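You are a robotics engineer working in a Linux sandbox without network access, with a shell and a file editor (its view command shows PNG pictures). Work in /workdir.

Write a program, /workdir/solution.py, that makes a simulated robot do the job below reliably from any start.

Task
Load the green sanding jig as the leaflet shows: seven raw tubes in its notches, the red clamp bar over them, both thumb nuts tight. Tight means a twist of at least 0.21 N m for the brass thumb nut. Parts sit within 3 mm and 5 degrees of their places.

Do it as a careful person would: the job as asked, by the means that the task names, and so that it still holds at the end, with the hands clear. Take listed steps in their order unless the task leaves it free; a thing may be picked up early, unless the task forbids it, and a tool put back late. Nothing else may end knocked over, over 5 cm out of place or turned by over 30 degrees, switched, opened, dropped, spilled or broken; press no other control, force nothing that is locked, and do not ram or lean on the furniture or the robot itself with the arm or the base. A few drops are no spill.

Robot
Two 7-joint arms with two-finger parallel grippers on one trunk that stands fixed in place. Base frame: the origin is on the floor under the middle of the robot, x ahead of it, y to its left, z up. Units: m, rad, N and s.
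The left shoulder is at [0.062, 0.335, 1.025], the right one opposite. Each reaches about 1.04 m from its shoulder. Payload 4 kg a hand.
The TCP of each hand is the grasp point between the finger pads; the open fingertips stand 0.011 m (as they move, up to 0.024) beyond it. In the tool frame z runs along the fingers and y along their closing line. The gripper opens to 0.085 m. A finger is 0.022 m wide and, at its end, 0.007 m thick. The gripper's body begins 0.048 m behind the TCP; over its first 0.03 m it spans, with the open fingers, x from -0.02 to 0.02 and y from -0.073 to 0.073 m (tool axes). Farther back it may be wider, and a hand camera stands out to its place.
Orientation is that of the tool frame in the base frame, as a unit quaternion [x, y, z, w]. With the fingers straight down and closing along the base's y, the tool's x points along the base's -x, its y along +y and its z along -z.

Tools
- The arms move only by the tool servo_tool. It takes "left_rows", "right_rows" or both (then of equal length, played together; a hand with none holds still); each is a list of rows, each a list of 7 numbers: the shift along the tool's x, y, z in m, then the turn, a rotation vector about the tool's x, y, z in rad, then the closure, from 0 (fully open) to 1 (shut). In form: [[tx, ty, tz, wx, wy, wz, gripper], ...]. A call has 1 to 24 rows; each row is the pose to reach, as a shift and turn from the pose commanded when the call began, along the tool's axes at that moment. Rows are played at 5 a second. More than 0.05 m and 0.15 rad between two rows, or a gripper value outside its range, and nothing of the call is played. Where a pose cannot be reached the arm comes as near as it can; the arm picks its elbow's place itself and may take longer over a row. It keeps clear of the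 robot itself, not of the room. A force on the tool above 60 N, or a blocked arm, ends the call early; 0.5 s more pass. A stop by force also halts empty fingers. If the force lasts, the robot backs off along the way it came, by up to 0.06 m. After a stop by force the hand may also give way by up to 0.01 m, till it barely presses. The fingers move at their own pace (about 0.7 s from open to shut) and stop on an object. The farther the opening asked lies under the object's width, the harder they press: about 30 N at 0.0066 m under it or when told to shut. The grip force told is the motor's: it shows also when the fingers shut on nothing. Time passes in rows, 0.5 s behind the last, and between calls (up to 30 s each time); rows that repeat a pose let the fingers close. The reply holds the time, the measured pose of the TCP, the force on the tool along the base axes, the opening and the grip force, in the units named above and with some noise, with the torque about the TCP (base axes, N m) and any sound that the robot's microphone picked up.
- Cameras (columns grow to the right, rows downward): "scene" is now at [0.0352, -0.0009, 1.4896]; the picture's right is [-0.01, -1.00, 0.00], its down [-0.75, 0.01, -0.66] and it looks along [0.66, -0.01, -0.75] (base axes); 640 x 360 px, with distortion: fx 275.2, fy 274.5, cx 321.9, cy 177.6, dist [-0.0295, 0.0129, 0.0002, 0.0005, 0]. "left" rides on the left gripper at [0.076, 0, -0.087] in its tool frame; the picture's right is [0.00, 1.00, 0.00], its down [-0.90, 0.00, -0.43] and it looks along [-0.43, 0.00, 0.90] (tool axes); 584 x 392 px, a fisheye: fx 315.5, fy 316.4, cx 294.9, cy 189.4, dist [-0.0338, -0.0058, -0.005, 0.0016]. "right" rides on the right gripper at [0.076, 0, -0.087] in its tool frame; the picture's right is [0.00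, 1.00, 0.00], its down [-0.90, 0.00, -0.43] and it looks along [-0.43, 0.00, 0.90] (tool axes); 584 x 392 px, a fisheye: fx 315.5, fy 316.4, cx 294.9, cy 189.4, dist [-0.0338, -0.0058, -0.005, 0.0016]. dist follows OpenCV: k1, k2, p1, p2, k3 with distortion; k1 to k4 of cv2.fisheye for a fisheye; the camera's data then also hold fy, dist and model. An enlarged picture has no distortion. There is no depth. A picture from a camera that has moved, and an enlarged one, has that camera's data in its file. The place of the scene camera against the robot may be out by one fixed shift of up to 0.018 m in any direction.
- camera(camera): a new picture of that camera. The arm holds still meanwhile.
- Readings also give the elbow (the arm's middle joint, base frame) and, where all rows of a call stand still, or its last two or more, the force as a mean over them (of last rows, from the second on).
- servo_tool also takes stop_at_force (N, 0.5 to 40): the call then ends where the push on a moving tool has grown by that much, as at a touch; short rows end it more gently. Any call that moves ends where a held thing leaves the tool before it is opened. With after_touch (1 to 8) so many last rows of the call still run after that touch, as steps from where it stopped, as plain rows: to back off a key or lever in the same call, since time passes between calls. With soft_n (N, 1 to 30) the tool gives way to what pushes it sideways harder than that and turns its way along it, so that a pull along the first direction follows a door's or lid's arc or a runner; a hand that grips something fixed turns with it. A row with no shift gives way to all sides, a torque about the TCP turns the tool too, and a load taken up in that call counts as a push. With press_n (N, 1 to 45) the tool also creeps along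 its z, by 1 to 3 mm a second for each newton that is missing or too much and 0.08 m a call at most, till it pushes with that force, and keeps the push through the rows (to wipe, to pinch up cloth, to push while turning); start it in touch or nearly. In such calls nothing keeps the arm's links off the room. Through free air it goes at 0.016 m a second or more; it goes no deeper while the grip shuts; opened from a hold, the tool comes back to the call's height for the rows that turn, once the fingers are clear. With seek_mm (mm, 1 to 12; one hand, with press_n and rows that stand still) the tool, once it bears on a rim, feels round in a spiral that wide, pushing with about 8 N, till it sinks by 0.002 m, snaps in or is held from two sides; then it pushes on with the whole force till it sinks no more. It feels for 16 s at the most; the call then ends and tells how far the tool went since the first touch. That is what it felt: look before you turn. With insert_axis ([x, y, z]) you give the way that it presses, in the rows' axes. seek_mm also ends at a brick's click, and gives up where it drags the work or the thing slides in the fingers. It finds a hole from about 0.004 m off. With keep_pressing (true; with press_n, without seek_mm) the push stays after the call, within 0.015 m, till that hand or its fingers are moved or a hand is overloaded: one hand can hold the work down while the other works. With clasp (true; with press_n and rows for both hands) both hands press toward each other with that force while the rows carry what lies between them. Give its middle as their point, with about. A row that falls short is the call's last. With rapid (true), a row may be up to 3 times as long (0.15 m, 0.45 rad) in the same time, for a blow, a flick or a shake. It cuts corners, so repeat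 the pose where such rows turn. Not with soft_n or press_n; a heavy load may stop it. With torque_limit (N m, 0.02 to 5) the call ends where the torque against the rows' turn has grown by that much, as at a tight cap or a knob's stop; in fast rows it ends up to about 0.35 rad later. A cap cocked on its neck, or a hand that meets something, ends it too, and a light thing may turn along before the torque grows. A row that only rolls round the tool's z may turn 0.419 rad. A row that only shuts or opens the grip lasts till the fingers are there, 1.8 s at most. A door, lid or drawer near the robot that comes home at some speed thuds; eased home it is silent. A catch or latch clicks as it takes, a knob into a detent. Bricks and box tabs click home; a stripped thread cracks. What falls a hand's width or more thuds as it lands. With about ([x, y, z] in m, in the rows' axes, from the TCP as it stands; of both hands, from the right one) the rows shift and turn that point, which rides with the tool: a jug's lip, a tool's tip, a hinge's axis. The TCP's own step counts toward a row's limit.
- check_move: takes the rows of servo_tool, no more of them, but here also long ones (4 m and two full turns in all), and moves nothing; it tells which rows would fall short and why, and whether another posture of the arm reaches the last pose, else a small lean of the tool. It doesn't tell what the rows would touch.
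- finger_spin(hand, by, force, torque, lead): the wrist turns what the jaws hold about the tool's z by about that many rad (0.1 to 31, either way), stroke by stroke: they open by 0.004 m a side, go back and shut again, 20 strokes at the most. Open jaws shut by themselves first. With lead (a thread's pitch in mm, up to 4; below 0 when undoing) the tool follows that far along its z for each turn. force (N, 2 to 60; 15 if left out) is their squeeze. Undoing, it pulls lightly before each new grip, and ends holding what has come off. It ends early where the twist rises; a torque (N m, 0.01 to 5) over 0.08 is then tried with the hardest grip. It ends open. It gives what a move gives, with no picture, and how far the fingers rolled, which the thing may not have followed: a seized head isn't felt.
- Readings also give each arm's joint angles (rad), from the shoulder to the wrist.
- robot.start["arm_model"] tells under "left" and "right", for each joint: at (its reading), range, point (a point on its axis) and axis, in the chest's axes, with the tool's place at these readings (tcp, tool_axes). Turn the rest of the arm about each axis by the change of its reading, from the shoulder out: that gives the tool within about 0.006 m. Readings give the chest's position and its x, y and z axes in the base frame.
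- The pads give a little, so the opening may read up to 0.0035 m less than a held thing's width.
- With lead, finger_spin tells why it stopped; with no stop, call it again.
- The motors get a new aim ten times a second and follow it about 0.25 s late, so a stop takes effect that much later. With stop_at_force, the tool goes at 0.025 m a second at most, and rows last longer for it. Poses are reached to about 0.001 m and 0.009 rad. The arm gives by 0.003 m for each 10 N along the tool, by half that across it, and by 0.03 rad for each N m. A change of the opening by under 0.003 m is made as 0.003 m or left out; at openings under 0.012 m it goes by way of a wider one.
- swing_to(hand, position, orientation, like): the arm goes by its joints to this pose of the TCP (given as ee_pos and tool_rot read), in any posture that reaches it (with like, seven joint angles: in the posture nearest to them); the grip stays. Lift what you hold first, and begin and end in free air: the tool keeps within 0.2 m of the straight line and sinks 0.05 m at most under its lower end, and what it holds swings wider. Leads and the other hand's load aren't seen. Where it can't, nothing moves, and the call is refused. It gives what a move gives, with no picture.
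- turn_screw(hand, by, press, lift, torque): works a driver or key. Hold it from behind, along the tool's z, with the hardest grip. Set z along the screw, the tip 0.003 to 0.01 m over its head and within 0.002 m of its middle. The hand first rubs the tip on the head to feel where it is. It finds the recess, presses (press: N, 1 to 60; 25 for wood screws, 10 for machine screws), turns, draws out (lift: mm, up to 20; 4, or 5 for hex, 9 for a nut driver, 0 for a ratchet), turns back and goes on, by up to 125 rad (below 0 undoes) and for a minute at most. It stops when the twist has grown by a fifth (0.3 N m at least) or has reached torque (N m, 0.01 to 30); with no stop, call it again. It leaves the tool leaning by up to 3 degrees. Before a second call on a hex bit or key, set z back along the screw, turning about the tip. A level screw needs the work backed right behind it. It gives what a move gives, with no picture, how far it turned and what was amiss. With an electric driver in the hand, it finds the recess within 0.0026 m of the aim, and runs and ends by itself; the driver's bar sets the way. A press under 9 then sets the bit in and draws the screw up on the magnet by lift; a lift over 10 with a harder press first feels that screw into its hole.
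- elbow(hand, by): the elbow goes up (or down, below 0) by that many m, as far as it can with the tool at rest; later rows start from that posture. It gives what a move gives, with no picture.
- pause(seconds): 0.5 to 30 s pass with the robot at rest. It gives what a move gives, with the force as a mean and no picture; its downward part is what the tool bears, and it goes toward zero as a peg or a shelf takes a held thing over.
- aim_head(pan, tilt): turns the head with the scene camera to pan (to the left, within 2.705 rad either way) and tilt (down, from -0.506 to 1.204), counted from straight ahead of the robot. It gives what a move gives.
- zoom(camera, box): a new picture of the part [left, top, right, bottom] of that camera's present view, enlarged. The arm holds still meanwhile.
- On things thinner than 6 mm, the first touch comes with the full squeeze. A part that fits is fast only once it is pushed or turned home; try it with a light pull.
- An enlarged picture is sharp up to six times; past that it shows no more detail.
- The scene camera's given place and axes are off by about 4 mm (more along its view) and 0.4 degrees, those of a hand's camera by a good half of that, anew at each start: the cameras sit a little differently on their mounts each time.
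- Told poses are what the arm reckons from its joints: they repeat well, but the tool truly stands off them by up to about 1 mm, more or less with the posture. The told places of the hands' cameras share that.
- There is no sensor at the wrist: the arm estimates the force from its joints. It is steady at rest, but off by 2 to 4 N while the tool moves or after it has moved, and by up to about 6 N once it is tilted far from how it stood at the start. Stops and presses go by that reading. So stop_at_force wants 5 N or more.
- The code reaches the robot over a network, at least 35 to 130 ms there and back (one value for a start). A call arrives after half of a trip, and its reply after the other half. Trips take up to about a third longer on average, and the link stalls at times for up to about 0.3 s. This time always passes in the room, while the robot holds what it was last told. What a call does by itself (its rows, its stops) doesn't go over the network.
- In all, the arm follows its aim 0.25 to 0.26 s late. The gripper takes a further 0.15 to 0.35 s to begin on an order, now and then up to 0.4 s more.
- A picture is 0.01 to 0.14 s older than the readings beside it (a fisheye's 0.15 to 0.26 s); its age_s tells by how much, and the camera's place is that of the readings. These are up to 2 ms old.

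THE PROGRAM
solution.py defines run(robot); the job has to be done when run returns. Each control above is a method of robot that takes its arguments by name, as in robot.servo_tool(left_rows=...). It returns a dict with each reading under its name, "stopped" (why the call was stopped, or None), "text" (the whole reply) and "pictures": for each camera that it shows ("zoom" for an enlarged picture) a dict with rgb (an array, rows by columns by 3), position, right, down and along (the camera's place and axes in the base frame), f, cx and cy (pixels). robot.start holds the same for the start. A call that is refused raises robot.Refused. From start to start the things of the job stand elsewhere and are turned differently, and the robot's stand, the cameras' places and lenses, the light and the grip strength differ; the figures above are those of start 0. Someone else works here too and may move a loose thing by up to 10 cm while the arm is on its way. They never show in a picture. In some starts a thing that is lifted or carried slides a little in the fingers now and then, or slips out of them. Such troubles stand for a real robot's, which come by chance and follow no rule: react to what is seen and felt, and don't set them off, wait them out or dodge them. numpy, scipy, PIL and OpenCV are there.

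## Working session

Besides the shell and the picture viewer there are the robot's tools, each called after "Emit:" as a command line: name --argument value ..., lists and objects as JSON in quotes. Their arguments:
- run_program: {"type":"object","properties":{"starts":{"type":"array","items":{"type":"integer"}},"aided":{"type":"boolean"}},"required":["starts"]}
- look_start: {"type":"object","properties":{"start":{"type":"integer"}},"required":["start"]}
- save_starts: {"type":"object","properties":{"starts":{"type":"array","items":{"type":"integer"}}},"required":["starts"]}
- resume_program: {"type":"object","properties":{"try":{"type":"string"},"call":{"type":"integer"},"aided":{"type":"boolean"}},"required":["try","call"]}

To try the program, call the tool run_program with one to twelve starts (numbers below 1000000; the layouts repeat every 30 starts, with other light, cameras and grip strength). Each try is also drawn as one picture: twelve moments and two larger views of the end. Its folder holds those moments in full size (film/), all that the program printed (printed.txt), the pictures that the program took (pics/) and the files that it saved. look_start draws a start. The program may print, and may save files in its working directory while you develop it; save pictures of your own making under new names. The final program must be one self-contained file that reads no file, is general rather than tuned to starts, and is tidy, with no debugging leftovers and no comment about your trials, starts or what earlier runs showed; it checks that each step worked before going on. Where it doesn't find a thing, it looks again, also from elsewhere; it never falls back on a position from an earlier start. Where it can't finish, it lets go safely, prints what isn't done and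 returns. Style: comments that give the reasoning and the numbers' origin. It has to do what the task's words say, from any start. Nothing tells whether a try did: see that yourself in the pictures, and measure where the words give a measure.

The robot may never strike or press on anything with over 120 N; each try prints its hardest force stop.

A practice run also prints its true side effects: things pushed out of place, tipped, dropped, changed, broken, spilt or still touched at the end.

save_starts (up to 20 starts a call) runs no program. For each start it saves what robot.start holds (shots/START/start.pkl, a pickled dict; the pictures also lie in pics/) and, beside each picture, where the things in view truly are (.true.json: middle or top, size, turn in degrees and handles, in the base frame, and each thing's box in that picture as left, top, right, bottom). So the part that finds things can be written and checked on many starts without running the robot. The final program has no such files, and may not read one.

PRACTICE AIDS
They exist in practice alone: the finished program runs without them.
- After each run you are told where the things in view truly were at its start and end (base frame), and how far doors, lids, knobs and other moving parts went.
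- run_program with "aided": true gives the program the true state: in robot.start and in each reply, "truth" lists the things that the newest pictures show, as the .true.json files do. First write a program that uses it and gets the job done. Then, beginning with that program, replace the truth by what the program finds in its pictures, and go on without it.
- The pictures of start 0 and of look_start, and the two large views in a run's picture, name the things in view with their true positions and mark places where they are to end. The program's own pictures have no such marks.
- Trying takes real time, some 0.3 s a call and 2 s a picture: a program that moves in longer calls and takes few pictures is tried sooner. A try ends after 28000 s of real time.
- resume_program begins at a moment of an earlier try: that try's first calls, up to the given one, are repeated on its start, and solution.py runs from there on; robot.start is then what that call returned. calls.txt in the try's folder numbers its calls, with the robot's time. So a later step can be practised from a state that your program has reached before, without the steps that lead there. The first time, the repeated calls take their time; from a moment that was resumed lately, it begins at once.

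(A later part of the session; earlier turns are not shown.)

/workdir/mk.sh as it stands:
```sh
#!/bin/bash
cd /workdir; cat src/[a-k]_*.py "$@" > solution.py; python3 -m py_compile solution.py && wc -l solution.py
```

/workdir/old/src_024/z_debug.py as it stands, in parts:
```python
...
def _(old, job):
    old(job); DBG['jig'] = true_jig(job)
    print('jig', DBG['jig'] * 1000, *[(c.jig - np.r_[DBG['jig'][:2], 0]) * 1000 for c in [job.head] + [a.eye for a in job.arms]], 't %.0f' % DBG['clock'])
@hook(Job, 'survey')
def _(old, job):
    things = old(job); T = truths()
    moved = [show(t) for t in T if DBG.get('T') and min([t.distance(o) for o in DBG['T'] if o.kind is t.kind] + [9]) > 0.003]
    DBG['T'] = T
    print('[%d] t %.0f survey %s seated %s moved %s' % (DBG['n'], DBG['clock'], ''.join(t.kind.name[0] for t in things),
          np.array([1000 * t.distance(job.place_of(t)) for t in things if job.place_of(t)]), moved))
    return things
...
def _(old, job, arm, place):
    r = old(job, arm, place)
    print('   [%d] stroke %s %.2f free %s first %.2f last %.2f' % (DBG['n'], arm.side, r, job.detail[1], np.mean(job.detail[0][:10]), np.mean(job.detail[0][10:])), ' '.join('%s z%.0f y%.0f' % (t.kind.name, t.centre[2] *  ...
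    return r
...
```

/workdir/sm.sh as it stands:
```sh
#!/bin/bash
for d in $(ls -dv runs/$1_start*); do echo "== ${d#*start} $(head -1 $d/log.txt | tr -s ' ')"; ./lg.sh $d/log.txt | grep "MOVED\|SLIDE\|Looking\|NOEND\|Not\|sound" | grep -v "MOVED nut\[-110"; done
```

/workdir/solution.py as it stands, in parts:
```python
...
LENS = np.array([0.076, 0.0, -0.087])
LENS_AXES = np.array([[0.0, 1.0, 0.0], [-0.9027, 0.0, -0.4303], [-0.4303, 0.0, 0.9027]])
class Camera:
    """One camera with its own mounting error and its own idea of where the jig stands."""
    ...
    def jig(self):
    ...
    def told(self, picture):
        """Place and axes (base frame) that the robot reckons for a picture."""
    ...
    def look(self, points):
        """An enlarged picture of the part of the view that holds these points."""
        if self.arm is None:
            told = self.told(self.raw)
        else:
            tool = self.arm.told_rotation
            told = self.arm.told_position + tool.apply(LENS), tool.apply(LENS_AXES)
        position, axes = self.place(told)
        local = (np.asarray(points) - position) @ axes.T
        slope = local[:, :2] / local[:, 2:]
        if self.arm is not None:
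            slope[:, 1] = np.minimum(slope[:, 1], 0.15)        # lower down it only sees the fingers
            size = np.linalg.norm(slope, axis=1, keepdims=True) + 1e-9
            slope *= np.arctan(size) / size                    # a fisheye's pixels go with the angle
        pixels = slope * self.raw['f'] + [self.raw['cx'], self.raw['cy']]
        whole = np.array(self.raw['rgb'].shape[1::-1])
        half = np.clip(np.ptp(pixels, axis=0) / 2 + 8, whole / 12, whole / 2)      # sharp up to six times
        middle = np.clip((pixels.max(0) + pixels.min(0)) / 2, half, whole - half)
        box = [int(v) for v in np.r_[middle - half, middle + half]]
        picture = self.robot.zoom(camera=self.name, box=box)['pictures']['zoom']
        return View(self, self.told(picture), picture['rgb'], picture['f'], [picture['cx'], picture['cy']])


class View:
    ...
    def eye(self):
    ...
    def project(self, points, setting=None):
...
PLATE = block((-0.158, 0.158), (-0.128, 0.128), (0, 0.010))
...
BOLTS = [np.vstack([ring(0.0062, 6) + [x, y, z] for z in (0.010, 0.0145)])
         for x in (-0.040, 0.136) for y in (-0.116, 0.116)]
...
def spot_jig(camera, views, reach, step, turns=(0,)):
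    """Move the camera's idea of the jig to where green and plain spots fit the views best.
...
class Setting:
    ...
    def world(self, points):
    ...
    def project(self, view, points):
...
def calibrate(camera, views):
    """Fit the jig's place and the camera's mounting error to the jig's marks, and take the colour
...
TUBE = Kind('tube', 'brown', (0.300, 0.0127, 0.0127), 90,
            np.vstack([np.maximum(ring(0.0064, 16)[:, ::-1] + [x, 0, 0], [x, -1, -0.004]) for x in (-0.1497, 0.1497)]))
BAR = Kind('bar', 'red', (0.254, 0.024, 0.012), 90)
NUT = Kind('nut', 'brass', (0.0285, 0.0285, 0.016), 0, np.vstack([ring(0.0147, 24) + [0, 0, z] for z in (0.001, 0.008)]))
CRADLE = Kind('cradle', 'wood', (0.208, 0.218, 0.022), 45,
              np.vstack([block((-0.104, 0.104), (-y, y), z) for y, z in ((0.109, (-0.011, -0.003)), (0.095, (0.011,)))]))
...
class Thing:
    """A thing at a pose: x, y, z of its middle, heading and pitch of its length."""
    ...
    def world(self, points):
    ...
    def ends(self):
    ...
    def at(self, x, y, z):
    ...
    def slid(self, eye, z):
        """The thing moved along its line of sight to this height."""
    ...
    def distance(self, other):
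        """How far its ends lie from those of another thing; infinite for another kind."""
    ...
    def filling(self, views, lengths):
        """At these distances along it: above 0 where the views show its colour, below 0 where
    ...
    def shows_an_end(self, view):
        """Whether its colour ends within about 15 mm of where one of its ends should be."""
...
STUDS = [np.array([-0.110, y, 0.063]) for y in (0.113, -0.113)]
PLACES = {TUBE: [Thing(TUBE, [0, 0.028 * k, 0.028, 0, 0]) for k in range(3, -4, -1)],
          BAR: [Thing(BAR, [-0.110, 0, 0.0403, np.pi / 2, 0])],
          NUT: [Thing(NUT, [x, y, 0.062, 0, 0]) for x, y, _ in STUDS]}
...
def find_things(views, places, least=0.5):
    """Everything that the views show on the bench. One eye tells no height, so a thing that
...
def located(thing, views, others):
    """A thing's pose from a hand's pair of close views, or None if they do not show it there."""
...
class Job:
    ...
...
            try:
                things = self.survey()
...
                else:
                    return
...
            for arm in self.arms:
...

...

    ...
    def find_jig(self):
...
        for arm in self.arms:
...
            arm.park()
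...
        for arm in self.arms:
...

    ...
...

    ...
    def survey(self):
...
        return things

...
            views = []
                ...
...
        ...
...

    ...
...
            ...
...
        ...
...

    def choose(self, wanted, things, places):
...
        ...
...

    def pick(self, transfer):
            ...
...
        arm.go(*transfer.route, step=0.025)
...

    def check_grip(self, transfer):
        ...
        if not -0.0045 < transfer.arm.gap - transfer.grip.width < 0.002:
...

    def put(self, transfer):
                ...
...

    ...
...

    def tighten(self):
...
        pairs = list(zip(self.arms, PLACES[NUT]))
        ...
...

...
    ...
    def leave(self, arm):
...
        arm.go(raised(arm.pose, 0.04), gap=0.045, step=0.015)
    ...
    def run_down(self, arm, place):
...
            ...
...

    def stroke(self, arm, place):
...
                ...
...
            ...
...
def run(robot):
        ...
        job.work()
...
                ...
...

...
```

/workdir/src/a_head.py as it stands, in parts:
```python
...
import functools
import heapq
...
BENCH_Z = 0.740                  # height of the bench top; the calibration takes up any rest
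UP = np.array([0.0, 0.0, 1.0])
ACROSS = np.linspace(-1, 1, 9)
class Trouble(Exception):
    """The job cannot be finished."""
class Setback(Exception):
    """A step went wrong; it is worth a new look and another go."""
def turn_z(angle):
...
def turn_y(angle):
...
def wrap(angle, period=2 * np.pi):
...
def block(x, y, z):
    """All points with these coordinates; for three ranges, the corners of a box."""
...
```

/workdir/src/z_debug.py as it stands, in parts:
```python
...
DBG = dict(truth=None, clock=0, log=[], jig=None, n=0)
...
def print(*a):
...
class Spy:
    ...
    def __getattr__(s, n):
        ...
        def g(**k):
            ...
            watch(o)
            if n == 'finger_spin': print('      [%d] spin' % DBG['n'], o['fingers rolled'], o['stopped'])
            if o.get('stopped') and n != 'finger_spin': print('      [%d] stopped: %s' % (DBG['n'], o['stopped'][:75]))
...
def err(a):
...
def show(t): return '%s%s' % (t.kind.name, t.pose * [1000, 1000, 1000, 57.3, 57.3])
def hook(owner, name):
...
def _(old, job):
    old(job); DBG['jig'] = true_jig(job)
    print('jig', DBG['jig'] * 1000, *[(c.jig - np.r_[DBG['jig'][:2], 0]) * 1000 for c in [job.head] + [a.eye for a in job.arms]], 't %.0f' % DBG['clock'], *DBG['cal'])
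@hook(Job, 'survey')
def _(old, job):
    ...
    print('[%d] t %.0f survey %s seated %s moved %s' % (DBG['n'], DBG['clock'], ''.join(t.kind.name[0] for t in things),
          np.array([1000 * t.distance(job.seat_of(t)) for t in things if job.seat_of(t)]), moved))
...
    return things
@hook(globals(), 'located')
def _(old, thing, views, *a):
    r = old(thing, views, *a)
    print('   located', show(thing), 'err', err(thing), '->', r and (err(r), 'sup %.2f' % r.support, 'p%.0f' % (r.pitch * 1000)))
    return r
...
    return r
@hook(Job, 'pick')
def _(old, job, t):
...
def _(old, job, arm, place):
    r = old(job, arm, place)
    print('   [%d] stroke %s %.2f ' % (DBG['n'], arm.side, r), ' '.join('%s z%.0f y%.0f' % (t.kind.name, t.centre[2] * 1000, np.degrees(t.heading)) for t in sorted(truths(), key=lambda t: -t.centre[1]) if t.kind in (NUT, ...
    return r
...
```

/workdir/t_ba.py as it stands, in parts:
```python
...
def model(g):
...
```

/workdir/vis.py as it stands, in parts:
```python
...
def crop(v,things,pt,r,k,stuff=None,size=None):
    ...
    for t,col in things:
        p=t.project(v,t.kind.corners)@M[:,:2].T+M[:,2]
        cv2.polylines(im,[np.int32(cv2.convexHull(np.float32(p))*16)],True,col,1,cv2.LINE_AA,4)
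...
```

```bash
cd /workdir && cat > src/c_arm.py <<'E'


# --------------------------------------------------------------------------------------- arms
# A hand's pose is [x, y, z, heading, tilt, roll]. With all three angles zero the fingers point
# down and close along y, and the hand's camera is on the far side. Heading turns that about the
# vertical, tilt swings the fingers toward the camera's side and roll swings them to the left.
FINGERS_DOWN = Rotation.from_euler('x', np.pi)
FULL_GAP = 0.085
FINGERTIP = 0.024                # beyond the TCP, with the jaws nearly shut
WRIST_BACK = 0.3095              # wrist centre behind the TCP, from the arm's model
REACH = 0.712                    # shoulder to wrist with the elbow still bent; 0.735 is a straight arm
PARK = (0.39, 0.41, 0.97)        # base frame: off the bench, short of the shelf, out of the head's view
TOUCH = 6                        # N: the force reading is off by up to 4 N on the move


def attitude(poses):
    """The tool's rotation for a pose, or for rows of poses."""
    return Rotation.from_euler('ZXY', np.asarray(poses)[..., [3, 5, 4]] * [1, 1, -1]) * FINGERS_DOWN


def raised(pose, by):
    return pose + [0, 0, by, 0, 0, 0]


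def above(pose, height):
    """The pose drawn back to this height in the plane between the fingers."""
    back = turn_z(pose[3]) @ [0, -np.tan(pose[5]), 1]
    return pose + np.r_[back * (height - pose[2]), 0, 0, 0]


def steps(start, goals, step):
    """Poses along straight legs, spaced well inside servo_tool's 0.05 m and 0.15 rad."""
    path = []
    for goal in goals:
        change = goal - start
        count = int(max(np.linalg.norm(change[:3]) / step, np.abs(change[3:]).sum() / 0.11)) + 1
        path += [start + change * (i + 1) / count for i in range(count)]
        start = goal
    return np.array(path)


class Arm:
    """An arm that moves in the jig's frame as its own camera has measured it, so that the errors
    of seeing and of reaching cancel."""

    def __init__(self, robot, side, jig):
        self.robot, self.side = robot, side
        self.sign = 1 if side == 'left' else -1
        self.eye = Camera(robot, side, robot.start['pictures'][side], jig, self)
        self.model = {key: np.array(value, float) for key, value in robot.start['arm_model'][side].items()}
        self.chest = np.array(robot.start['chest position'])
        self.closure = 0.0
        self.parked = True
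        self.read(robot.start)

    def read(self, reply):
        self.told_position = np.array(reply[self.side + '_ee_pos'])
        self.told_rotation = Rotation.from_quat(reply[self.side + '_tool_rot'])
        self.joints = np.array(reply[self.side + '_joint angles'])
        self.gap = reply[self.side + '_finger_gap']
        self.twist = reply[self.side + '_moment'][2]
        self.aim = self.told_position, self.told_rotation
        return reply

    def to_base(self, poses):
        x, y, yaw = self.eye.jig
        poses = np.array(poses, float)
        poses[..., :3] = poses[..., :3] @ turn_z(yaw).T + [x, y, BENCH_Z]
        poses[..., 3] += yaw
        return poses

    def from_base(self, points):
        x, y, yaw = self.eye.jig
        return (np.asarray(points) - [x, y, BENCH_Z]) @ turn_z(yaw)

    @property
    def shoulder(self):
        return self.from_base(self.chest + self.model['point'][1])

    def bearing(self, point):
        """The heading at which the last joint is in the middle of its range."""
        out = point - self.shoulder
        return np.arctan2(out[1], out[0])

    @property
    def pose(self):
        """The measured pose. Its heading counts whole turns of the last joint, so that a
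        straight leg to any ordinary heading unwinds the wrist instead of jamming it."""
        position = self.from_base(self.told_position)
        heading, roll, tilt = (self.told_rotation * FINGERS_DOWN.inv()).as_euler('ZXY')
        wound = self.bearing(position) + self.joints[6] * np.sign(self.model['axis'][6][2])
        return np.r_[position, wound + wrap(heading - self.eye.jig[2] - wound), -tilt, roll]

    @property
    def park_pose(self):
        return np.r_[self.from_base(np.array(PARK) * [1, self.sign, 1]), 0, 0, 0]

    @property
    def gate(self):
        """Every way between the parking place and the bench leads through here, round the shelf."""
        return np.array([-0.24, 0.18 * self.sign, 0.18, 0, 0.1, 0])

    def viewing(self, target, heading, tilt, height):
        """The pose that shows the target in the middle of the part of the picture that the
        fingers leave free (0.25 rad above its axis), drawn toward the shoulder if too far."""
        pose = np.array([0, 0, 0, heading, tilt, 0.0])
        tool = attitude(pose)
        sight = tool.apply([0, -0.25, 1] @ LENS_AXES)
        pose[:3] = target + sight * height / sight[2] - tool.apply(LENS)
        out = pose[:3] - tool.apply([0, 0, WRIST_BACK]) - self.shoulder
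        pose[:2] -= out[:2] * max(0, 1 - np.sqrt((REACH - 0.015) ** 2 - out[2] ** 2) / np.hypot(*out[:2]))
        return pose

    def forward(self, joints):
        """TCP, tool axes, joint places and joint axes (base frame) at these joint angles."""
        turn, shift, places, axes = np.eye(3), self.chest, [], []
        for angle, point, axis in zip(joints - self.model['at'], self.model['point'], self.model['axis']):
            places.append(turn @ point + shift)
            axes.append(turn @ axis)
            turn = turn @ cv2.Rodrigues(axis * angle)[0]
            shift = places[-1] - turn @ point
        return turn @ self.model['tcp'] + shift, turn @ self.model['tool_axes'].T, np.array(places), np.array(axes)

    def foresee(self, joints, path):
        """Joint angles and joint places along a path. The servo takes the smallest joint
        change for each step, so a least-norm solution foretells where the elbow will go."""
        path = self.to_base(path)
        for goal, axes_wanted in zip(path, attitude(path).as_matrix()):
            for _ in range(2):
                tcp, tool, places, axes = self.forward(joints)
                jacobian = np.vstack([np.cross(axes, tcp - places).T, axes.T])
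                miss = np.r_[goal[:3] - tcp, Rotation.from_matrix(axes_wanted @ tool.T).as_rotvec()]
                joints = joints + jacobian.T @ np.linalg.solve(jacobian @ jacobian.T + 1e-5 * np.eye(6), miss)
            yield joints, self.from_base(places)

    def posture(self, joints, start, goal):
        return list(self.foresee(joints, steps(start, [goal], 0.02)))[-1][0]

    @functools.cached_property
    def park_joints(self):
        """The parked posture with the elbow straight above the line from shoulder to wrist."""
        upright = np.array([0, 0.1, 0, 1.9, 0, 1.1, 0])
        return self.posture(upright, np.r_[self.from_base(self.forward(upright)[0]), 0, 0, 0], self.park_pose)

    @functools.cached_property
    def gate_joints(self):
        return self.posture(self.park_joints, self.park_pose, self.gate)

    def overreach(self, poses):
        """How much farther than the arm is long the wrist would be from the shoulder."""
        wrist = np.asarray(poses)[..., :3] - attitude(poses).apply([0, 0, WRIST_BACK])
        return np.linalg.norm(wrist - self.shoulder, axis=-1) - REACH

    def can_follow(self, goals):
        """Whether, from the gate on, the joints stay in range and the forearm off the shelf."""
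        low, high = self.model['range'].T
        for joints, places in self.foresee(self.gate_joints, steps(self.gate, goals, 0.03)):
            forearm = Boxes(np.linspace(places[3], places[5], 9), np.tile(np.eye(3), (9, 1, 1)), np.full((9, 3), 0.055))
            # Near 0 the sixth joint lines up its neighbours, and the wrist would flip over.
            if (joints < low + 0.1).any() or (joints > high - 0.1).any() or joints[5] < 0.3 or forearm.clearance(SHELF) < 0:
                return False
        return True

    def play(self, rows, **options):
        """Play rows as they are; returns why the call was stopped, or None."""
        self.parked = False
        return self.read(self.robot.servo_tool(**{self.side + '_rows': np.asarray(rows).tolist()}, **options))['stopped']

    def move(self, *goals, gap=None, step=0.04, **options):
        """Go through the goals, a step in each row; returns why the arm stopped early, or None."""
        if gap is not None:
            self.closure = 1 - gap / FULL_GAP
        path = self.to_base(steps(self.pose, goals, step))
        path = np.vstack([path, path[-1], path[-1]])           # two more rows let the arm settle
        for part in np.array_split(path, len(path) // 20 + 1):
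            origin, back = self.aim[0], self.aim[1].inv()
            rows = np.c_[back.apply(part[:, :3] - origin), (back * attitude(part)).as_rotvec(),
                         np.full(len(part), self.closure)]
            stopped = self.play(rows, **options)
            short = part[-1, :3] - self.told_position
            askew = (attitude(part[-1]) * self.told_rotation.inv()).as_rotvec()
            # Poses are reached to 1 mm and 0.009 rad; several times that is a failure.
            if stopped or np.linalg.norm(short) > 0.006 or np.linalg.norm(askew) > 0.03:
                return stopped or 'the arm fell short'
            # Rows count from the commanded pose, which is not told. The reading scatters
            # round it by up to 1 mm and the goal drifts from it, so the two are blended.
            self.aim = self.told_position + 0.7 * short, Rotation.from_rotvec(0.7 * askew) * self.told_rotation
        return None

    def go(self, *goals, **options):
        """Move, and take it as a setback if the arm does not get there."""
        stopped = self.move(*goals, **options)
        if stopped:
            raise Setback(stopped.split(';')[0])

    def set_gap(self, gap):
        self.closure, aim = 1 - gap / FULL_GAP, self.aim
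        if not self.play([[0, 0, 0, 0, 0, 0, self.closure]]):
            self.aim = aim

    def park(self):
        """Go to the parking place, and into the posture that all plans start from."""
        self.move(self.park_pose)
        if np.linalg.norm(self.forward(self.joints)[2] - self.forward(self.park_joints)[2], axis=1).max() > 0.04:
            goal = self.to_base(self.park_pose)
            self.read(self.robot.swing_to(hand=self.side, position=goal[:3].tolist(),
                                          orientation=attitude(goal).as_quat().tolist(), like=self.park_joints.tolist()))
        self.parked = True

    def withdraw(self):
        """Set down whatever the hand holds, right where it is, rise clear of it and park."""
        if self.parked:
            return
        if self.closure == 1:
            if self.gap > 0.005:
                self.move(raised(self.pose, FINGERTIP - self.pose[2]), step=0.004, stop_at_force=TOUCH)
            self.set_gap(self.gap + 0.006)     # no wider, since there may be things beside it
        if self.pose[2] < 0.11:                # from there up, the fingertips clear a nut on its stud
            self.move(above(self.pose, 0.115), step=0.015)
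        if self.move(self.gate) and self.move(self.gate):
            raise Trouble('the %s arm cannot get clear of the bench' % self.side)
        self.park()
E
cat > src/e_room.py <<'E'


# ---------------------------------------------------------------------------------- obstacles
class Boxes:
    """A set of boxes, or one such set for each of many poses."""

    def __init__(self, centres, axes, halves):
        self.centres, self.axes, self.halves = centres, axes, halves

    def __add__(self, other):
        return Boxes(*(np.concatenate(pair) for pair in zip(vars(self).values(), vars(other).values())))

    def placed(self, axes, centre):
        return Boxes(self.centres @ np.swapaxes(axes, -1, -2) + centre[..., None, :],
                     axes[..., None, :, :] @ self.axes, self.halves)

    def widened(self, by):
        return Boxes(self.centres, self.axes, self.halves + [by, by, 0])

    def clearance(self, fixed):
        """The least gap to a fixed set, measured along the boxes' own axes (never too large)."""
        offset = (fixed.centres - self.centres[..., None, :])[..., None, :]
        axes, halves = self.axes[..., None, :, :], self.halves[:, None, None, :]
        share = np.abs(np.swapaxes(axes, -1, -2) @ fixed.axes)
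        mine = np.abs(offset @ axes) - halves - fixed.halves[:, None] @ np.swapaxes(share, -1, -2)
        theirs = np.abs(offset @ fixed.axes) - fixed.halves[:, None] - halves @ share
        return np.maximum(mine, theirs).max(-1).min()


def boxes(*ranges):
    """Upright boxes, each given by its x, y and z range."""
    ranges = np.array(ranges, float)
    return Boxes(ranges.mean(2), np.tile(np.eye(3), (len(ranges), 1, 1)), np.ptp(ranges, axis=2) / 2)


# What stands fixed round the jig, as measured from it. The jig: plate, combs, end stops, studs
# and bolts. The leaflet leans back by 25 degrees. The shelf: front upright, upper boards, side.
JIG = boxes(((-0.158, 0.158), (-0.128, 0.128), (0, 0.010)),
            *[((x - 0.012, x + 0.012), (-0.099, 0.099), (0, 0.031)) for x in (-0.110, 0.110)],
            *[((x - 0.004, x + 0.004), (-0.1, 0.1), (0, 0.031)) for x in (-0.155, 0.155)],
            *[((x - 0.004, x + 0.004), (y - 0.004, y + 0.004), (0, z)) for x, y, z in STUDS],
            *[tuple(zip(bolt.min(0), bolt.max(0))) for bolt in BOLTS])
BENCH = boxes(((-0.2, 0.29), (-0.403, 0.347), (-0.7, 0)))
LEAFLET = boxes(((0, 0.1), (-0.21, 0.21), (0, 0.32))).placed(turn_y(np.radians(25)), np.array([0.162, 0, 0]))
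SHELF = boxes(((-0.148, -0.085), (0.355, 1.3), (-0.7, 1.3)), ((-0.148, 0.4), (0.355, 1.3), (0.28, 1.3)),
              ((-0.148, 0.4), (0.395, 1.3), (-0.7, 1.3)))
# A round thing gets a box a little under its diameter, since the corners overstate it.
SHAPES = {TUBE: boxes(((-0.15, 0.15), (-0.0055, 0.0055), (-0.0055, 0.0055))),
          BAR: boxes(((-0.127, 0.127), (-0.012, 0.012), (-0.006, 0.006))),
          NUT: boxes(((-0.0135, 0.0135), (-0.0135, 0.0135), (-0.008, 0.008))),
          CRADLE: boxes(((-0.104, 0.104), (-0.109, 0.109), (-0.011, -0.003)),
                        *[((x - 0.008, x + 0.008), (-0.109, 0.109), (-0.011, 0.011)) for x in (-0.096, 0.096)])}


def shape(thing):
    return SHAPES[thing.kind].placed(thing.axes, thing.centre)


def room_with(things):
    return sum(map(shape, things), JIG + BENCH + LEAFLET + SHELF)


@functools.lru_cache
def hand_shape(narrow, wide):
    """The space that a hand takes (tool frame) while its jaws move between two openings:
    fingertips, fingers, knuckles, body, camera and wrist."""
    # A finger swings on a link of 57 mm, so its tip draws back as it opens.
    tip = FINGERTIP - 0.05715 + np.sqrt(0.05715 ** 2 - (narrow / 2 - 0.0059) ** 2)
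    fingers = [((-0.011, 0.011), sorted([side * narrow / 2, side * (wide / 2 + thick)]), (tip - back, tip - front))
               for side in (-1, 1) for thick, front, back in ((0.007, 0, 0.006), (0.013, 0.006, 0.037))]
    return boxes(*fingers, ((-0.018, 0.018), (-wide / 2 - 0.034, wide / 2 + 0.034), (-0.048, tip - 0.037)),
                 ((-0.02, 0.02), (-0.073, 0.073), (-0.085, -0.048)),
                 ((-0.056, 0.097), (-0.046, 0.046), (-0.19, -0.08)),
                 ((-0.045, 0.045), (-0.045, 0.045), (-0.355, -0.19)))


def is_clear(body, start, goals, room, margin):
    """Whether a body that rides with the tool keeps this far from the room along straight legs."""
    def clearance(poses):
        return body.placed(attitude(poses).as_matrix(), poses[:, :3]).clearance(room)

    return clearance(start[None]) > margin and clearance(steps(start, goals, 0.015)) > margin


def can_travel(arm, poses, room):
    """Whether the empty hand can go from the gate through these poses."""
    return is_clear(hand_shape(FULL_GAP, FULL_GAP), arm.gate, poses, room, 0.005) and arm.can_follow(poses)
E
cat > src/f_plan.py <<'E'


# ----------------------------------------------------------------------------------- planning
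# Costs rank the ways to move a thing: a deep, upright grip at its middle, with room to spare, is
# free, and 1 is about as bad as a grip 50 mm off the middle.
CARRY = 0.070                    # top of a nut on its stud; things are carried just over that
TURNING_X = -0.05                # over the jig at this x, a long thing turns clear of leaflet and shelf
TILTS = (0.0, 0.15, 0.3, 0.45, 0.6, -0.45)     # tilting gains reach, and keeps the hand off the leaflet
ROLLS = (0.0, 0.12, -0.12, 0.25, -0.25, 0.4, -0.4)
# How far beyond the TCP the thing's middle lies, and the cost: at the very tips it slips easily.
DEPTHS = ((0.0175, 0), (0.0195, 0.2), (0.0215, 0.6), (0.0232, 1.5))
# How much wider than the thing the jaws come down, the room wanted beside them, and the cost.
OPENINGS = ((0.018, 0.004, 0), (0.011, 0.002, 0.1), (0.0065, 0.0015, 0.25), (0.0055, 0, 1.5))
RELAY_COST = 3.0                 # of laying a thing aside and taking it a second time
RELEASE = {TUBE: 0.017, BAR: 0.032, NUT: 0.040}            # a finger has 15 mm between two seated tubes


class Grip:
    """How a thing is held: how far along it, at what tilt, and how far beyond the TCP."""

    def __init__(self, kind, along, tilt, beyond):
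        self.kind, self.along, self.tilt, self.beyond = kind, along, tilt, beyond
        self.width = 2 * kind.half[1]

    def hand(self, thing, roll):
        """The hand's pose that holds the thing so."""
        tilt = self.tilt + thing.pitch
        fingers = turn_z(thing.heading) @ [np.sin(tilt), np.cos(tilt) * np.sin(roll), -np.cos(tilt) * np.cos(roll)]
        return np.r_[thing.world(np.array([self.along, 0, 0])) - self.beyond * fingers, thing.heading, tilt, roll]

    @functools.cached_property
    def load(self):
        """The held thing's shape in the tool frame."""
        hand = self.hand(Thing(self.kind, np.zeros(5)), 0)
        back = attitude(hand).inv()
        return SHAPES[self.kind].placed(back.as_matrix(), back.apply(-hand[:3]))


@functools.lru_cache
def stances(arm, thing, rolls):
    """The ways for a hand to stand over a thing, as (cost, (thing with the hand's heading, roll))."""
    natural = arm.bearing(thing.centre)
    headings = np.arange(8) * np.pi / 8 if thing.kind is NUT else [thing.heading]
    turns = [wrap(heading + flip - natural) for heading in headings for flip in (0, np.pi)]
    return [(0.3 * turn ** 2 + 5 * abs(roll), (thing.turned(natural + turn), roll))
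            for turn in turns for roll in rolls if abs(turn) < 2.5]        # the last joint ends at 3 rad


class Transfer:
    """A way for one arm to take a thing, carry it over a target and put it there."""

    def __init__(self, arm, grip, opening, source, goal, cost):
        self.arm, self.grip, self.opening, self.cost = arm, grip, opening, cost
        (self.lying, take_roll), (self.target, self.roll) = source, goal
        self.take, self.put = grip.hand(self.lying, take_roll), grip.hand(self.target, self.roll)
        self.height = max(CARRY + 2 * grip.kind.half[2], self.lying.centre[2] + 0.01)
        self.approach = above(self.take, self.take[2] + self.height + 0.01 - self.lying.centre[2])
        self.route = None

    def find_route(self, room):
        """Take the straight way if it is free, else turn the thing at the turning place."""
        arm, grip = self.arm, self.grip
        lifted = raised(self.take, self.height - self.lying.centre[2])
        over = raised(self.put, self.height - self.target.centre[2])
        drawn_in, arrived, turned = (grip.hand(thing.at(TURNING_X, y, self.height), self.roll) for thing, y in
                                     ((self.lying, self.lying.centre[1]), (self.lying, 0), (self.target, 0)))
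        if is_clear(hand_shape(0.05, 0.05), arm.gate, [self.approach], SHELF + LEAFLET, 0.008):
            for route in ([lifted, over], [lifted, arrived, turned, over], [lifted, drawn_in, arrived, turned, over]):
                if (arm.overreach(route).max() < 0
                        and is_clear(hand_shape(grip.width, grip.width) + grip.load, lifted, route[1:], room, 0.005)
                        and arm.can_follow([self.approach, self.take, *route, self.put, over, arm.gate])):
                    self.route = route
                    return True
        return False


def spare_places(kind, others):
    """Free places to lay a thing aside: for a tube the cradle's slots, 31 mm apart, and for the
    rest the bench left of the jig. There is to be room for a finger round them."""
    if kind is TUBE:
        places = [Thing(TUBE, [*cradle.world(np.array([x, 0.031 * k, 0.011])), cradle.heading, 0])
                  for cradle in others if cradle.kind is CRADLE for x in (0, -0.04) for k in range(3, -4, -1)]
        others = [other for other in others if other.kind is not CRADLE]
    else:
        places = [Thing(kind, [x, y, kind.half[2], 0, 0]) for x in (-0.03, -0.1, 0.04) for y in (0.17, 0.21, 0.25)]
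    return [place for place in places if all(shape(place).widened(0.014).clearance(shape(other)) > 0 for other in others)]


def plan_transfer(arms, thing, places, others, failures, bound=20):
    """The best way to take the thing to one of the places (earlier ones preferred) or, failing
    that, to lay it aside where it is easier to take. failures are hand poses whose grips came to
    nothing. None if every way costs more than the bound."""
    kind, room = thing.kind, room_with(others)
    targets = [(rank, place) for rank, place in enumerate(places) if place.kind is kind]
    targets += [(RELAY_COST + 0.2 * rank, place) for rank, place in enumerate(spare_places(kind, others))]
    lift = SHAPES[kind].placed(thing.axes, thing.centre + np.outer(np.arange(0.012, CARRY, 0.006), UP))
    if any(lift.clearance(shape(other)) < -0.001 for other in others if other.kind is not CRADLE):
        return None              # something lies on top of it

    def fits(arm, grip, stance, opening, margin):
        pose = grip.hand(*stance)
        top = above(pose, CARRY + 0.035)
        return (arm.overreach([pose, top]).max() < 0
                and is_clear(hand_shape(grip.width, opening), pose, [top], room.widened(margin), 0.0008))

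    @functools.lru_cache(None)
    def goals(arm, grip):
        """The three best ways to put it down. Only a round tube may be rolled there."""
        options = [(rank + cost, goal) for rank, target in targets
                   for cost, goal in stances(arm, target, ROLLS if kind is TUBE else (0,))]
        options.sort(key=lambda option: option[0])
        return list(itertools.islice((option for option in options if fits(arm, grip, option[1], RELEASE[kind], 0)), 3))

    def distrust(pose):
        """A grip that failed gives way to others, and a thing that was missed to other things."""
        return sum(2 * (np.abs(pose - failure) < [0.008] * 3 + [0.1] * 3).all()
                   + 0.5 * (np.abs((failure[:3] - thing.centre) @ thing.axes)[:2] < kind.half[:2] + 0.005).all()
                   for failure in failures)

    # Best first: a way to take it is checked only when its turn comes, then paired with ways to put it.
    queue, tie = [], itertools.count()
    offsets = [0] if kind is NUT else np.linspace(-0.8, 0.8, 13) * kind.half[0]
    for along, tilt, (beyond, shallow), arm in itertools.product(offsets, TILTS, DEPTHS, arms):
        grip = Grip(kind, along, tilt, beyond)
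        cost = (250 * along ** 2 + 10 * abs(along) + max(1.5 * tilt, -3 * tilt) + shallow
                + 3 * np.hypot(*(thing.centre - arm.shoulder)[:2]))
        queue += [(cost + awkward + narrow, next(tie), arm, grip, source, spare, margin, None)
                  for awkward, source in stances(arm, thing, ROLLS if kind is TUBE else ROLLS[:3])
                  for spare, margin, narrow in OPENINGS]
    heapq.heapify(queue)
    paired = set()
    while queue and queue[0][0] < bound:
        cost, _, arm, grip, source, spare, margin, goal = heapq.heappop(queue)
        if goal is not None:
            transfer = Transfer(arm, grip, grip.width + spare, source, goal, cost)
            if transfer.find_route(room):
                return transfer
        elif (grip, source) not in paired and fits(arm, grip, source, grip.width + spare, margin):
            paired.add((grip, source))
            cost += distrust(grip.hand(*source))
            for extra, goal in goals(arm, grip):
                heapq.heappush(queue, (cost + extra, next(tie), arm, grip, source, spare, margin, goal))
    return None


def plan_looks(arm, lying, along, room):
    """Two poses, 0.12 m apart and 0.2 m up, from which the hand sees in stereo the half that it
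    is to grip, end included, and the points that the pictures should take in. None if there is
    no room for them."""
    half = lying.kind.half[0] * (-1 if along < -0.03 else 1)
    if lying.kind is NUT:
        lying, half = lying.turned(arm.bearing(lying.centre)), 0
    frame = lying.world(block(half / 2 + (abs(half) / 2 + 0.03) * ACROSS, (-0.03, 0.03), (0,)))
    for turn, shift, tilt in itertools.product((0, 0.6, -0.6, 1.2, -1.2), (0, -0.06, 0.06, -0.11, 0.11), (0.4, 0.2, 0.6)):
        poses = [arm.viewing(lying.world(np.array([0.6 * half, shift + side, 0])), lying.heading + turn, tilt, 0.2)
                 for side in (0.06, -0.06)]
        if can_travel(arm, poses + [arm.gate], room):
            return poses, frame
    return None
E
cat > src/g_job.py <<'E'


# ------------------------------------------------------------------------------------ the job
AHEAD = 0.70                     # only where the head begins to look: a bench within the arms' reach
BENCH_HALVES = [block(ACROSS * 0.23 - 0.02, y, (0.01,)) for y in ((-0.42, 0.1), (-0.13, 0.36))]
# Views of the jig for a hand's calibration, as x, y, heading, tilt and height. They differ widely
# in heading, so that the mounting error can be told from the jig's place.
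CALIBRATION_VIEWS = ((-0.06, 0, -0.4, 0.35, 0.25), (0.07, 0, 0, 0.45, 0.25), (-0.06, -0.02, 0.7, 0.25, 0.22),
                     (-0.04, -0.07, 1.5, 0.3, 0.2), (-0.04, 0.06, 1.5, 0.45, 0.2))
# What has to be free for tubes and bar to go in.
WORK_SPACE = boxes(((-0.15, 0.15), (-0.10, 0.10), (0.011, 0.1)), ((-0.125, -0.095), (-0.13, 0.13), (0.011, 0.1)))
# How far from its place a seated thing may seem to the head. The stops hold a tube to 1 mm, while
# one that rides on a stop seems at least 7 mm off. A nut seems to move by 6 mm as it runs down.
SEATED = {TUBE: 0.0055, BAR: 0.004, NUT: 0.012}
LEAD = 0.00125                   # the pitch of an M8 thread
NUT_SEAT = 0.0545                # a nut's middle when it bears on the bar, 37.7 rad down the thread
RUN_DOWN = 34                    # rad: leaves 0.7 mm, since a nut that bears alone levers the bar up
TIGHT = 0.21                     # N m, as asked


class Job:
    def __init__(self, robot):
        self.robot = robot
        self.arms = [Arm(robot, side, (AHEAD, 0, 0)) for side in ('left', 'right')]
        self.head = None
        self.empty = [place for kind in PLACES for place in PLACES[kind]]      # in the leaflet's order
        self.spun = {}           # for each stud that a nut has sunk onto, how far that is run down
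        self.twists = {}         # for each such stud, the twists with which its nut has resisted
        self.failures = []       # hand poses of grips that came to nothing
        self.setbacks = 0        # since a place was last filled

    def work(self):
        self.find_jig()
        for _ in range(40):      # ten things, with room for relays and second goes
            try:
                things = self.survey()
                if self.empty:
                    self.load(things)
                elif self.undone():
                    self.tighten()
                else:
                    return
            except (Setback, self.robot.Refused) as setback:
                print('Looking again: %s' % setback)
                self.setbacks += 1
                if self.setbacks > 10:
                    raise Trouble('go after go went wrong') from setback
            for arm in self.arms:
                arm.withdraw()
        raise Trouble('it takes too many goes')

    def undone(self):
        """What is not done, in words."""
        missing = ['%d %s(s) not in place' % (count, kind.name) for kind in PLACES
                   if (count := sum(place.kind is kind for place in self.empty))]
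        return missing + ['the %s nut not tight' % arm.side for arm, place in zip(self.arms, PLACES[NUT])
                          if not self.is_tight(place)]

    # Looking

    def find_jig(self):
        """Clear the head's view, find the jig and calibrate all three cameras on it."""
        for arm in self.arms:
            arm.move(np.r_[arm.park_pose[0], arm.pose[1:]])    # straight back first: the shelf is beside it
            arm.park()
        if not any(self.calibrate_head(pan) for pan in (0, 0.35, -0.35)):
            raise Trouble('the head does not find the jig')
        for arm in self.arms:
            arm.eye.setting[:3] = self.head.jig
            if not any(self.calibrate_hand(arm, shift) for shift in (0, -0.03)):
                raise Trouble('the %s hand does not make out the jig' % arm.side)

    def calibrate_head(self, pan):
        self.robot.aim_head(pan=pan, tilt=0.84)                # the bench lies 0.75 m below the head
        raw = self.robot.camera(camera='scene')['pictures']['scene']
        head = self.head = Camera(self.robot, 'scene', raw, (AHEAD, AHEAD * np.tan(pan), 0))
        wide = head.look(block((-0.3, 0.3), (-0.55, 0.5), (0,)))
        if spot_jig(head, [wide], 0.2, 0.008, np.radians(np.arange(-12, 13, 4))) < 0.25:
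            return False
        views = [head.look(part) for part in [PLATE] + BENCH_HALVES]
        spot_jig(head, views, 0.016, 0.002, np.radians(np.arange(-3, 4)))
        return calibrate(head, views) > 0.35

    def calibrate_hand(self, arm, shift):
        views = []
        arm.go(arm.gate)
        for x, y, heading, tilt, height in CALIBRATION_VIEWS:
            arm.go(arm.viewing(np.array([x + shift, -arm.sign * y, 0.01]), -arm.sign * heading, tilt, height))
            views.append(arm.eye.look(block(0.16 * ACROSS, 0.13 * ACROSS, (0.01,))))
        arm.withdraw()
        spot_jig(arm.eye, views, 0.04, 0.002)                  # the head's idea may be 2 cm out
        return calibrate(arm.eye, views) > 0.35

    @property
    def seats(self):
        """The places that a thing can sit in: a nut counts only where it was felt to sink."""
        return PLACES[TUBE] + PLACES[BAR] + list(self.spun)

    def seat_of(self, thing):
        return next((place for place in self.seats if thing.distance(place) < SEATED[place.kind]), None)

    def survey(self):
        """Look at the whole bench and note which places are empty; returns the things seen."""
        things = find_things([self.head.look(half) for half in BENCH_HALVES], self.seats)
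        if all(place.kind is not TUBE for place in self.empty) and PLACES[BAR][0] in map(self.seat_of, things):
            # The tubes were seen seated before the bar went on, and under it they cannot move.
            things = [thing for thing in things if thing.kind is not TUBE] + PLACES[TUBE]
        taken = [self.seat_of(thing) for thing in things]
        empty = [place for kind in PLACES for place in PLACES[kind] if place not in taken]
        if len(empty) < len(self.empty):
            self.setbacks = 0
        self.empty = empty
        return things

    def search(self, kind, things):
        """Look over the bench with the hands' cameras for a thing that the head does not see."""
        for arm in self.arms[::-1 if kind is TUBE else 1]:
            views = []
            for x, y in itertools.product((0.1, -0.1), (0.26, 0.17, 0.05)):
                target = np.array([x, arm.sign * y, 0.01])
                pose = arm.viewing(target, 0, 0.35, 0.27)
                if can_travel(arm, [pose], room_with(things)):
                    arm.go(arm.gate, pose)
                    views.append(arm.eye.look(target + block((-0.12, 0.12), (-0.15, 0.15), (0,))))
            arm.withdraw()
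            found = [thing for thing in (find_things(views, self.seats, 0.35) if views else [])
                     if thing.kind is kind and not self.seat_of(thing) and all(thing.distance(seen) > 0.02 for seen in things)]
            if found:
                return found
        self.setbacks += 3       # a third search would show no more than two
        raise Setback('no loose %s is to be seen' % kind.name)

    # Loading

    def load(self, things):
        """Move one thing: what lies in the way first, else one of the kind that is due."""
        due = self.empty[0].kind
        loose = [thing for thing in things if thing.kind is not CRADLE
                 and (not self.seat_of(thing) or thing.kind is BAR and due is TUBE)]
        in_the_way = [thing for thing in loose if shape(thing).clearance(WORK_SPACE) < 0]
        wanted = in_the_way or [thing for thing in loose if thing.kind is due] or self.search(due, things)
        things = things + [thing for thing in wanted if thing not in things]
        places = [place for place in self.empty if place.kind is due and len(in_the_way) < 2]
        arm, thing, (poses, frame) = self.choose(sorted(wanted, key=lambda thing: -thing.centre[1]), things, places)

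        arm.go(arm.gate, gap=FULL_GAP)
        views = []
        for pose in poses:
            arm.go(pose)
            views.append(arm.eye.look(frame))
        # The neighbours are measured too, and one of them goes first if it is in the way.
        near = [thing] + [other for other in loose if other is not thing and shape(other).clearance(shape(thing)) < 0.025]
        measured = {old: located(old, views, things) for old in near}
        if measured[thing] is None:
            self.failures.append(np.r_[thing.centre, 0, 0, 0])
            raise Setback('the %s is not where it was seen' % thing.kind.name)
        things = [measured.get(old) or old for old in things]
        for thing in filter(None, measured.values()):
            others = [other for other in things if other is not thing]
            transfer = plan_transfer([arm], thing, places, others, self.failures)
            if transfer:
                if not can_travel(arm, [poses[-1], transfer.approach], room_with(others)):
                    arm.go(arm.gate)
                self.failures.append(transfer.take)            # till it has worked
                self.pick(transfer)
                self.put(transfer)
                self.failures.pop()
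                return
        self.failures.append(np.r_[near[0].centre, 0, 0, 0])
        raise Setback('there is no room to take the %s' % near[0].kind.name)

    def choose(self, wanted, things, places):
        """The easiest of the wanted things, the arm for it, and how that arm is to look at it."""
        room, best = room_with(things), None
        for bound in (5, 8, 20):               # a low bound ends the search early for a hard thing
            for thing in wanted:
                others = [other for other in things if other is not thing]
                transfer = plan_transfer(self.arms, thing, places, others, self.failures, bound)
                looks = transfer and plan_looks(transfer.arm, transfer.lying, transfer.grip.along, room)
                if looks:
                    best, bound = (transfer.arm, thing, looks), transfer.cost - 0.2
            if best:
                return best
        # The head only guesses heights, so a close look may still show a way. Each go tries another.
        options = [(arm, thing, looks) for thing in wanted
                   for arm in sorted(self.arms, key=lambda arm: -arm.sign * thing.centre[1])
                   if (looks := plan_looks(arm, min(stances(arm, thing, (0,)), key=lambda stance: stance[0])[1][0], 0, room))]
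        if not options:
            raise Trouble('the hands cannot get near a loose %s' % wanted[0].kind.name)
        return options[self.setbacks % len(options)]

    def pick(self, transfer):
        arm, lying = transfer.arm, transfer.lying
        arm.go(transfer.approach, gap=transfer.opening)
        arm.go(transfer.take, step=0.005, stop_at_force=10)
        arm.set_gap(0)
        self.check_grip(transfer)
        # A long thing that has shifted lengthwise feels just the same, but would sweep a wider
        # path, so the head looks for one of its ends. If an earlier go found the thing at this very
        # spot, it has not shifted, and the arm merely hides its ends.
        tried_before = any((np.abs((pose[:3] - lying.centre) @ lying.axes)[:2] < lying.kind.half[:2] + 0.005).all()
                           for pose in self.failures[:-1])
        if lying.kind is not NUT and not lying.shows_an_end(self.head.look(lying.world(lying.kind.corners * 1.3))):
            if not tried_before:
                raise Setback('the %s has shifted' % lying.kind.name)
        arm.go(*transfer.route, step=0.025)
        self.check_grip(transfer)

    def check_grip(self, transfer):
        # The pads give, so the opening may read 3.5 mm under the thing's width.
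        if not -0.0045 < transfer.arm.gap - transfer.grip.width < 0.002:
            raise Setback('the fingers do not hold the %s' % transfer.grip.kind.name)

    def put(self, transfer):
        arm, kind, put = transfer.arm, transfer.grip.kind, transfer.put
        if kind is TUBE:
            arm.move(raised(put, 0.016), step=0.005, stop_at_force=8)      # free air down to 7 mm over the stops
        arm.move(raised(put, -0.002), step=0.002, stop_at_force=TOUCH)
        if kind is not TUBE and arm.pose[2] > put[2] + 0.004:
            # The holes are at most 1 mm wider than the studs, so they may have to be felt for.
            down = arm.told_rotation.inv().apply(-UP)
            arm.play([[0, 0, 0, 0, 0, 0, 1]] * 5, press_n=TOUCH, seek_mm=4, insert_axis=down.tolist())
        self.check_grip(transfer)
        # On top of a stud or of the combs it stands 9 mm high or more; less is a slide in the fingers.
        if arm.pose[2] > put[2] + 0.0065:
            if not arm.move(transfer.route[-1], step=0.005, stop_at_force=15):
                arm.go(*transfer.route[::-1], step=0.025)
            raise Setback('the %s does not go down into its place' % kind.name)
        for place in PLACES[NUT]:
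            if transfer.target.distance(place) < 0.001:
                self.spun[place], self.twists[place] = 0.0, []
        arm.set_gap(RELEASE[kind])

    # Tightening

    def is_tight(self, place):
        """One stroke's reading scatters by 0.07 N m, so two have to reach the asked twist."""
        return sum(twist >= TIGHT for twist in self.twists.get(place, [])) >= 2

    def tighten(self):
        """Run both nuts down, then tighten them by turns, so that the bar stays level."""
        pairs = list(zip(self.arms, PLACES[NUT]))
        for arm, place in pairs:
            if self.spun[place] < RUN_DOWN - 0.3:
                self.run_down(arm, place)
        for _ in range(8):       # three strokes close the 0.7 mm
            for arm, place in pairs:
                self.twists[place].append(self.stroke(arm, place))
            if all(self.is_tight(place) for _, place in pairs):
                return
        self.setbacks += 3
        raise Setback('the nuts do not yet resist enough')

    def straddle(self, arm, place, turn=0.0):
        """Bring the open jaws down round the disc of a nut, with their tips 2 mm over the bar."""
        z = max(NUT_SEAT, place.centre[2] - self.spun[place] / (2 * np.pi) * LEAD)
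        pose = np.r_[place.centre[:2], z + 0.018, arm.bearing(place.centre) + turn, 0, 0]
        arm.go(arm.gate, raised(pose, 0.04), gap=0.045)
        arm.go(pose, step=0.005, stop_at_force=10)

    def leave(self, arm):
        """Rise off the nut and wait at the gate, out of the other hand's way."""
        arm.go(raised(arm.pose, 0.04), gap=0.045, step=0.015)
        arm.go(arm.gate)

    def run_down(self, arm, place):
        """Spin a nut down by count; the wrist's estimate is too rough to feel it land."""
        self.straddle(arm, place)
        for _ in range(8):       # a call ends after about 12 rad
            to_go = RUN_DOWN - self.spun[place]
            if to_go < 0.3:
                return self.leave(arm)
            reply = arm.read(self.robot.finger_spin(hand=arm.side, by=min(31, to_go), torque=0.3, lead=1000 * LEAD))
            self.spun[place] += abs(reply['fingers rolled'])
        raise Setback('the %s nut does not run down' % arm.side)

    def stroke(self, arm, place):
        """Roll a nut on by 1.2 rad with the hardest grip, which slips at about 0.3 N m and so
        cannot harm the thread. Returns the twist with which the nut resisted."""
        def mean_twist(count):
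            readings = []
            for _ in range(count):
                if arm.play([[0, 0, 0, 0, 0, 0.06, arm.closure]]):
                    raise Setback('the %s hand was stopped on its nut' % arm.side)
                readings.append(arm.twist)
            return np.mean(readings)

        self.straddle(arm, place, turn=0.6)
        arm.set_gap(0)
        if abs(arm.gap - 2 * NUT.half[1]) > 0.0045:
            del self.spun[place], self.twists[place]
            raise Setback('there is no nut on the %s stud' % arm.side)
        mean_twist(4)            # the pads take up the load
        # A reading scatters by 0.13 N m and holds the joint's own friction. So it is averaged,
        # and the same roll with open jaws is taken off.
        loaded = mean_twist(16)
        arm.set_gap(0.045)
        free = mean_twist(6)
        self.leave(arm)
        return loaded - free


def run(robot):
    job = Job(robot)
    try:
        job.work()
        print('Done: the jig is loaded and both nuts are tight.')
    except (Trouble, Setback, robot.Refused) as trouble:
        for arm in job.arms:
            with contextlib.suppress(Trouble, robot.Refused):
                arm.withdraw()
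        print('Not done, as %s: %s.' % (trouble, ', '.join(job.undone())))
E
sed -i 's/^import functools/import contextlib\nimport functools/' src/a_head.py
python3 - <<'E'
p='/workdir/src/z_debug.py'; s=open(p).read()
s=s.replace("job.place_of","job.seat_of")
a=s.index("@hook(globals(), 'located')"); b=s.index("@hook(Job, 'pick')")
s=s[:a]+'''@hook(globals(), 'located')
def _(old, thing, views, *a):
    r = old(thing, views, *a)
    print('   located', show(thing), 'err', err(thing), '->', r and (err(r), 'sup %.2f' % r.support, 'p%.0f' % (r.pitch * 1000)))
    return r
@hook(globals(), 'calibrate')
def _(old, camera, views):
    r = old(camera, views); DBG.setdefault('cal', []).append(round(r, 2)); return r
@hook(Thing, 'shows_an_end')
def _(old, t, view):
    r = old(t, view); steps = np.linspace(0.008, 0.022, 8)
    print('   end' if r else '   NOEND', t.kind.name, ' '.join('%.2f' % t.filling([view], way * (t.kind.half[0] + s * steps)).mean() for way in (1, -1) for s in (-1, 1)))
    return r
'''+s[b:]
s=s.replace("'t %.0f' % DBG['clock'])\n@hook(Job, 'survey')","'t %.0f' % DBG['clock'], *DBG['cal'])\n@hook(Job, 'survey')")
s=s.replace("free %s first %.2f last %.2f' % (DBG['n'], arm.side, r, job.detail[1], np.mean(job.detail[0][:10]), np.mean(job.detail[0][10:]))","' % (DBG['n'], arm.side, r)")
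s=s.replace("    return things\n","    for t in things:\n        if t.kind is NUT and job.seat_of(t): print('   nutx', (t.slid(t.views[0].eye, 0.062 if not job.spun[job.seat_of(t)] else NUT_SEAT).centre - job.seat_of(t).centre)[:2] * 1000, job.spun[job.seat_of(t)] > 0)\n    return things\n")
open(p,'w').write(s)
p='/workdir/vis.py'; s=open(p).read()
s=s.replace("p=t(v,t.kind.corners)@","p=t.project(v,t.kind.corners)@")
open(p,'w').write(s)
E
sed -i 's/looking\\|Not/Looking\\|NOEND\\|Not/' sm.sh; ./mk.sh src/z_debug.py && python3 -m pyflakes solution.py 2>&1 | grep -v redefinition | head
```

```text
1414 solution.py
python3.13: No module named pyflakes
```

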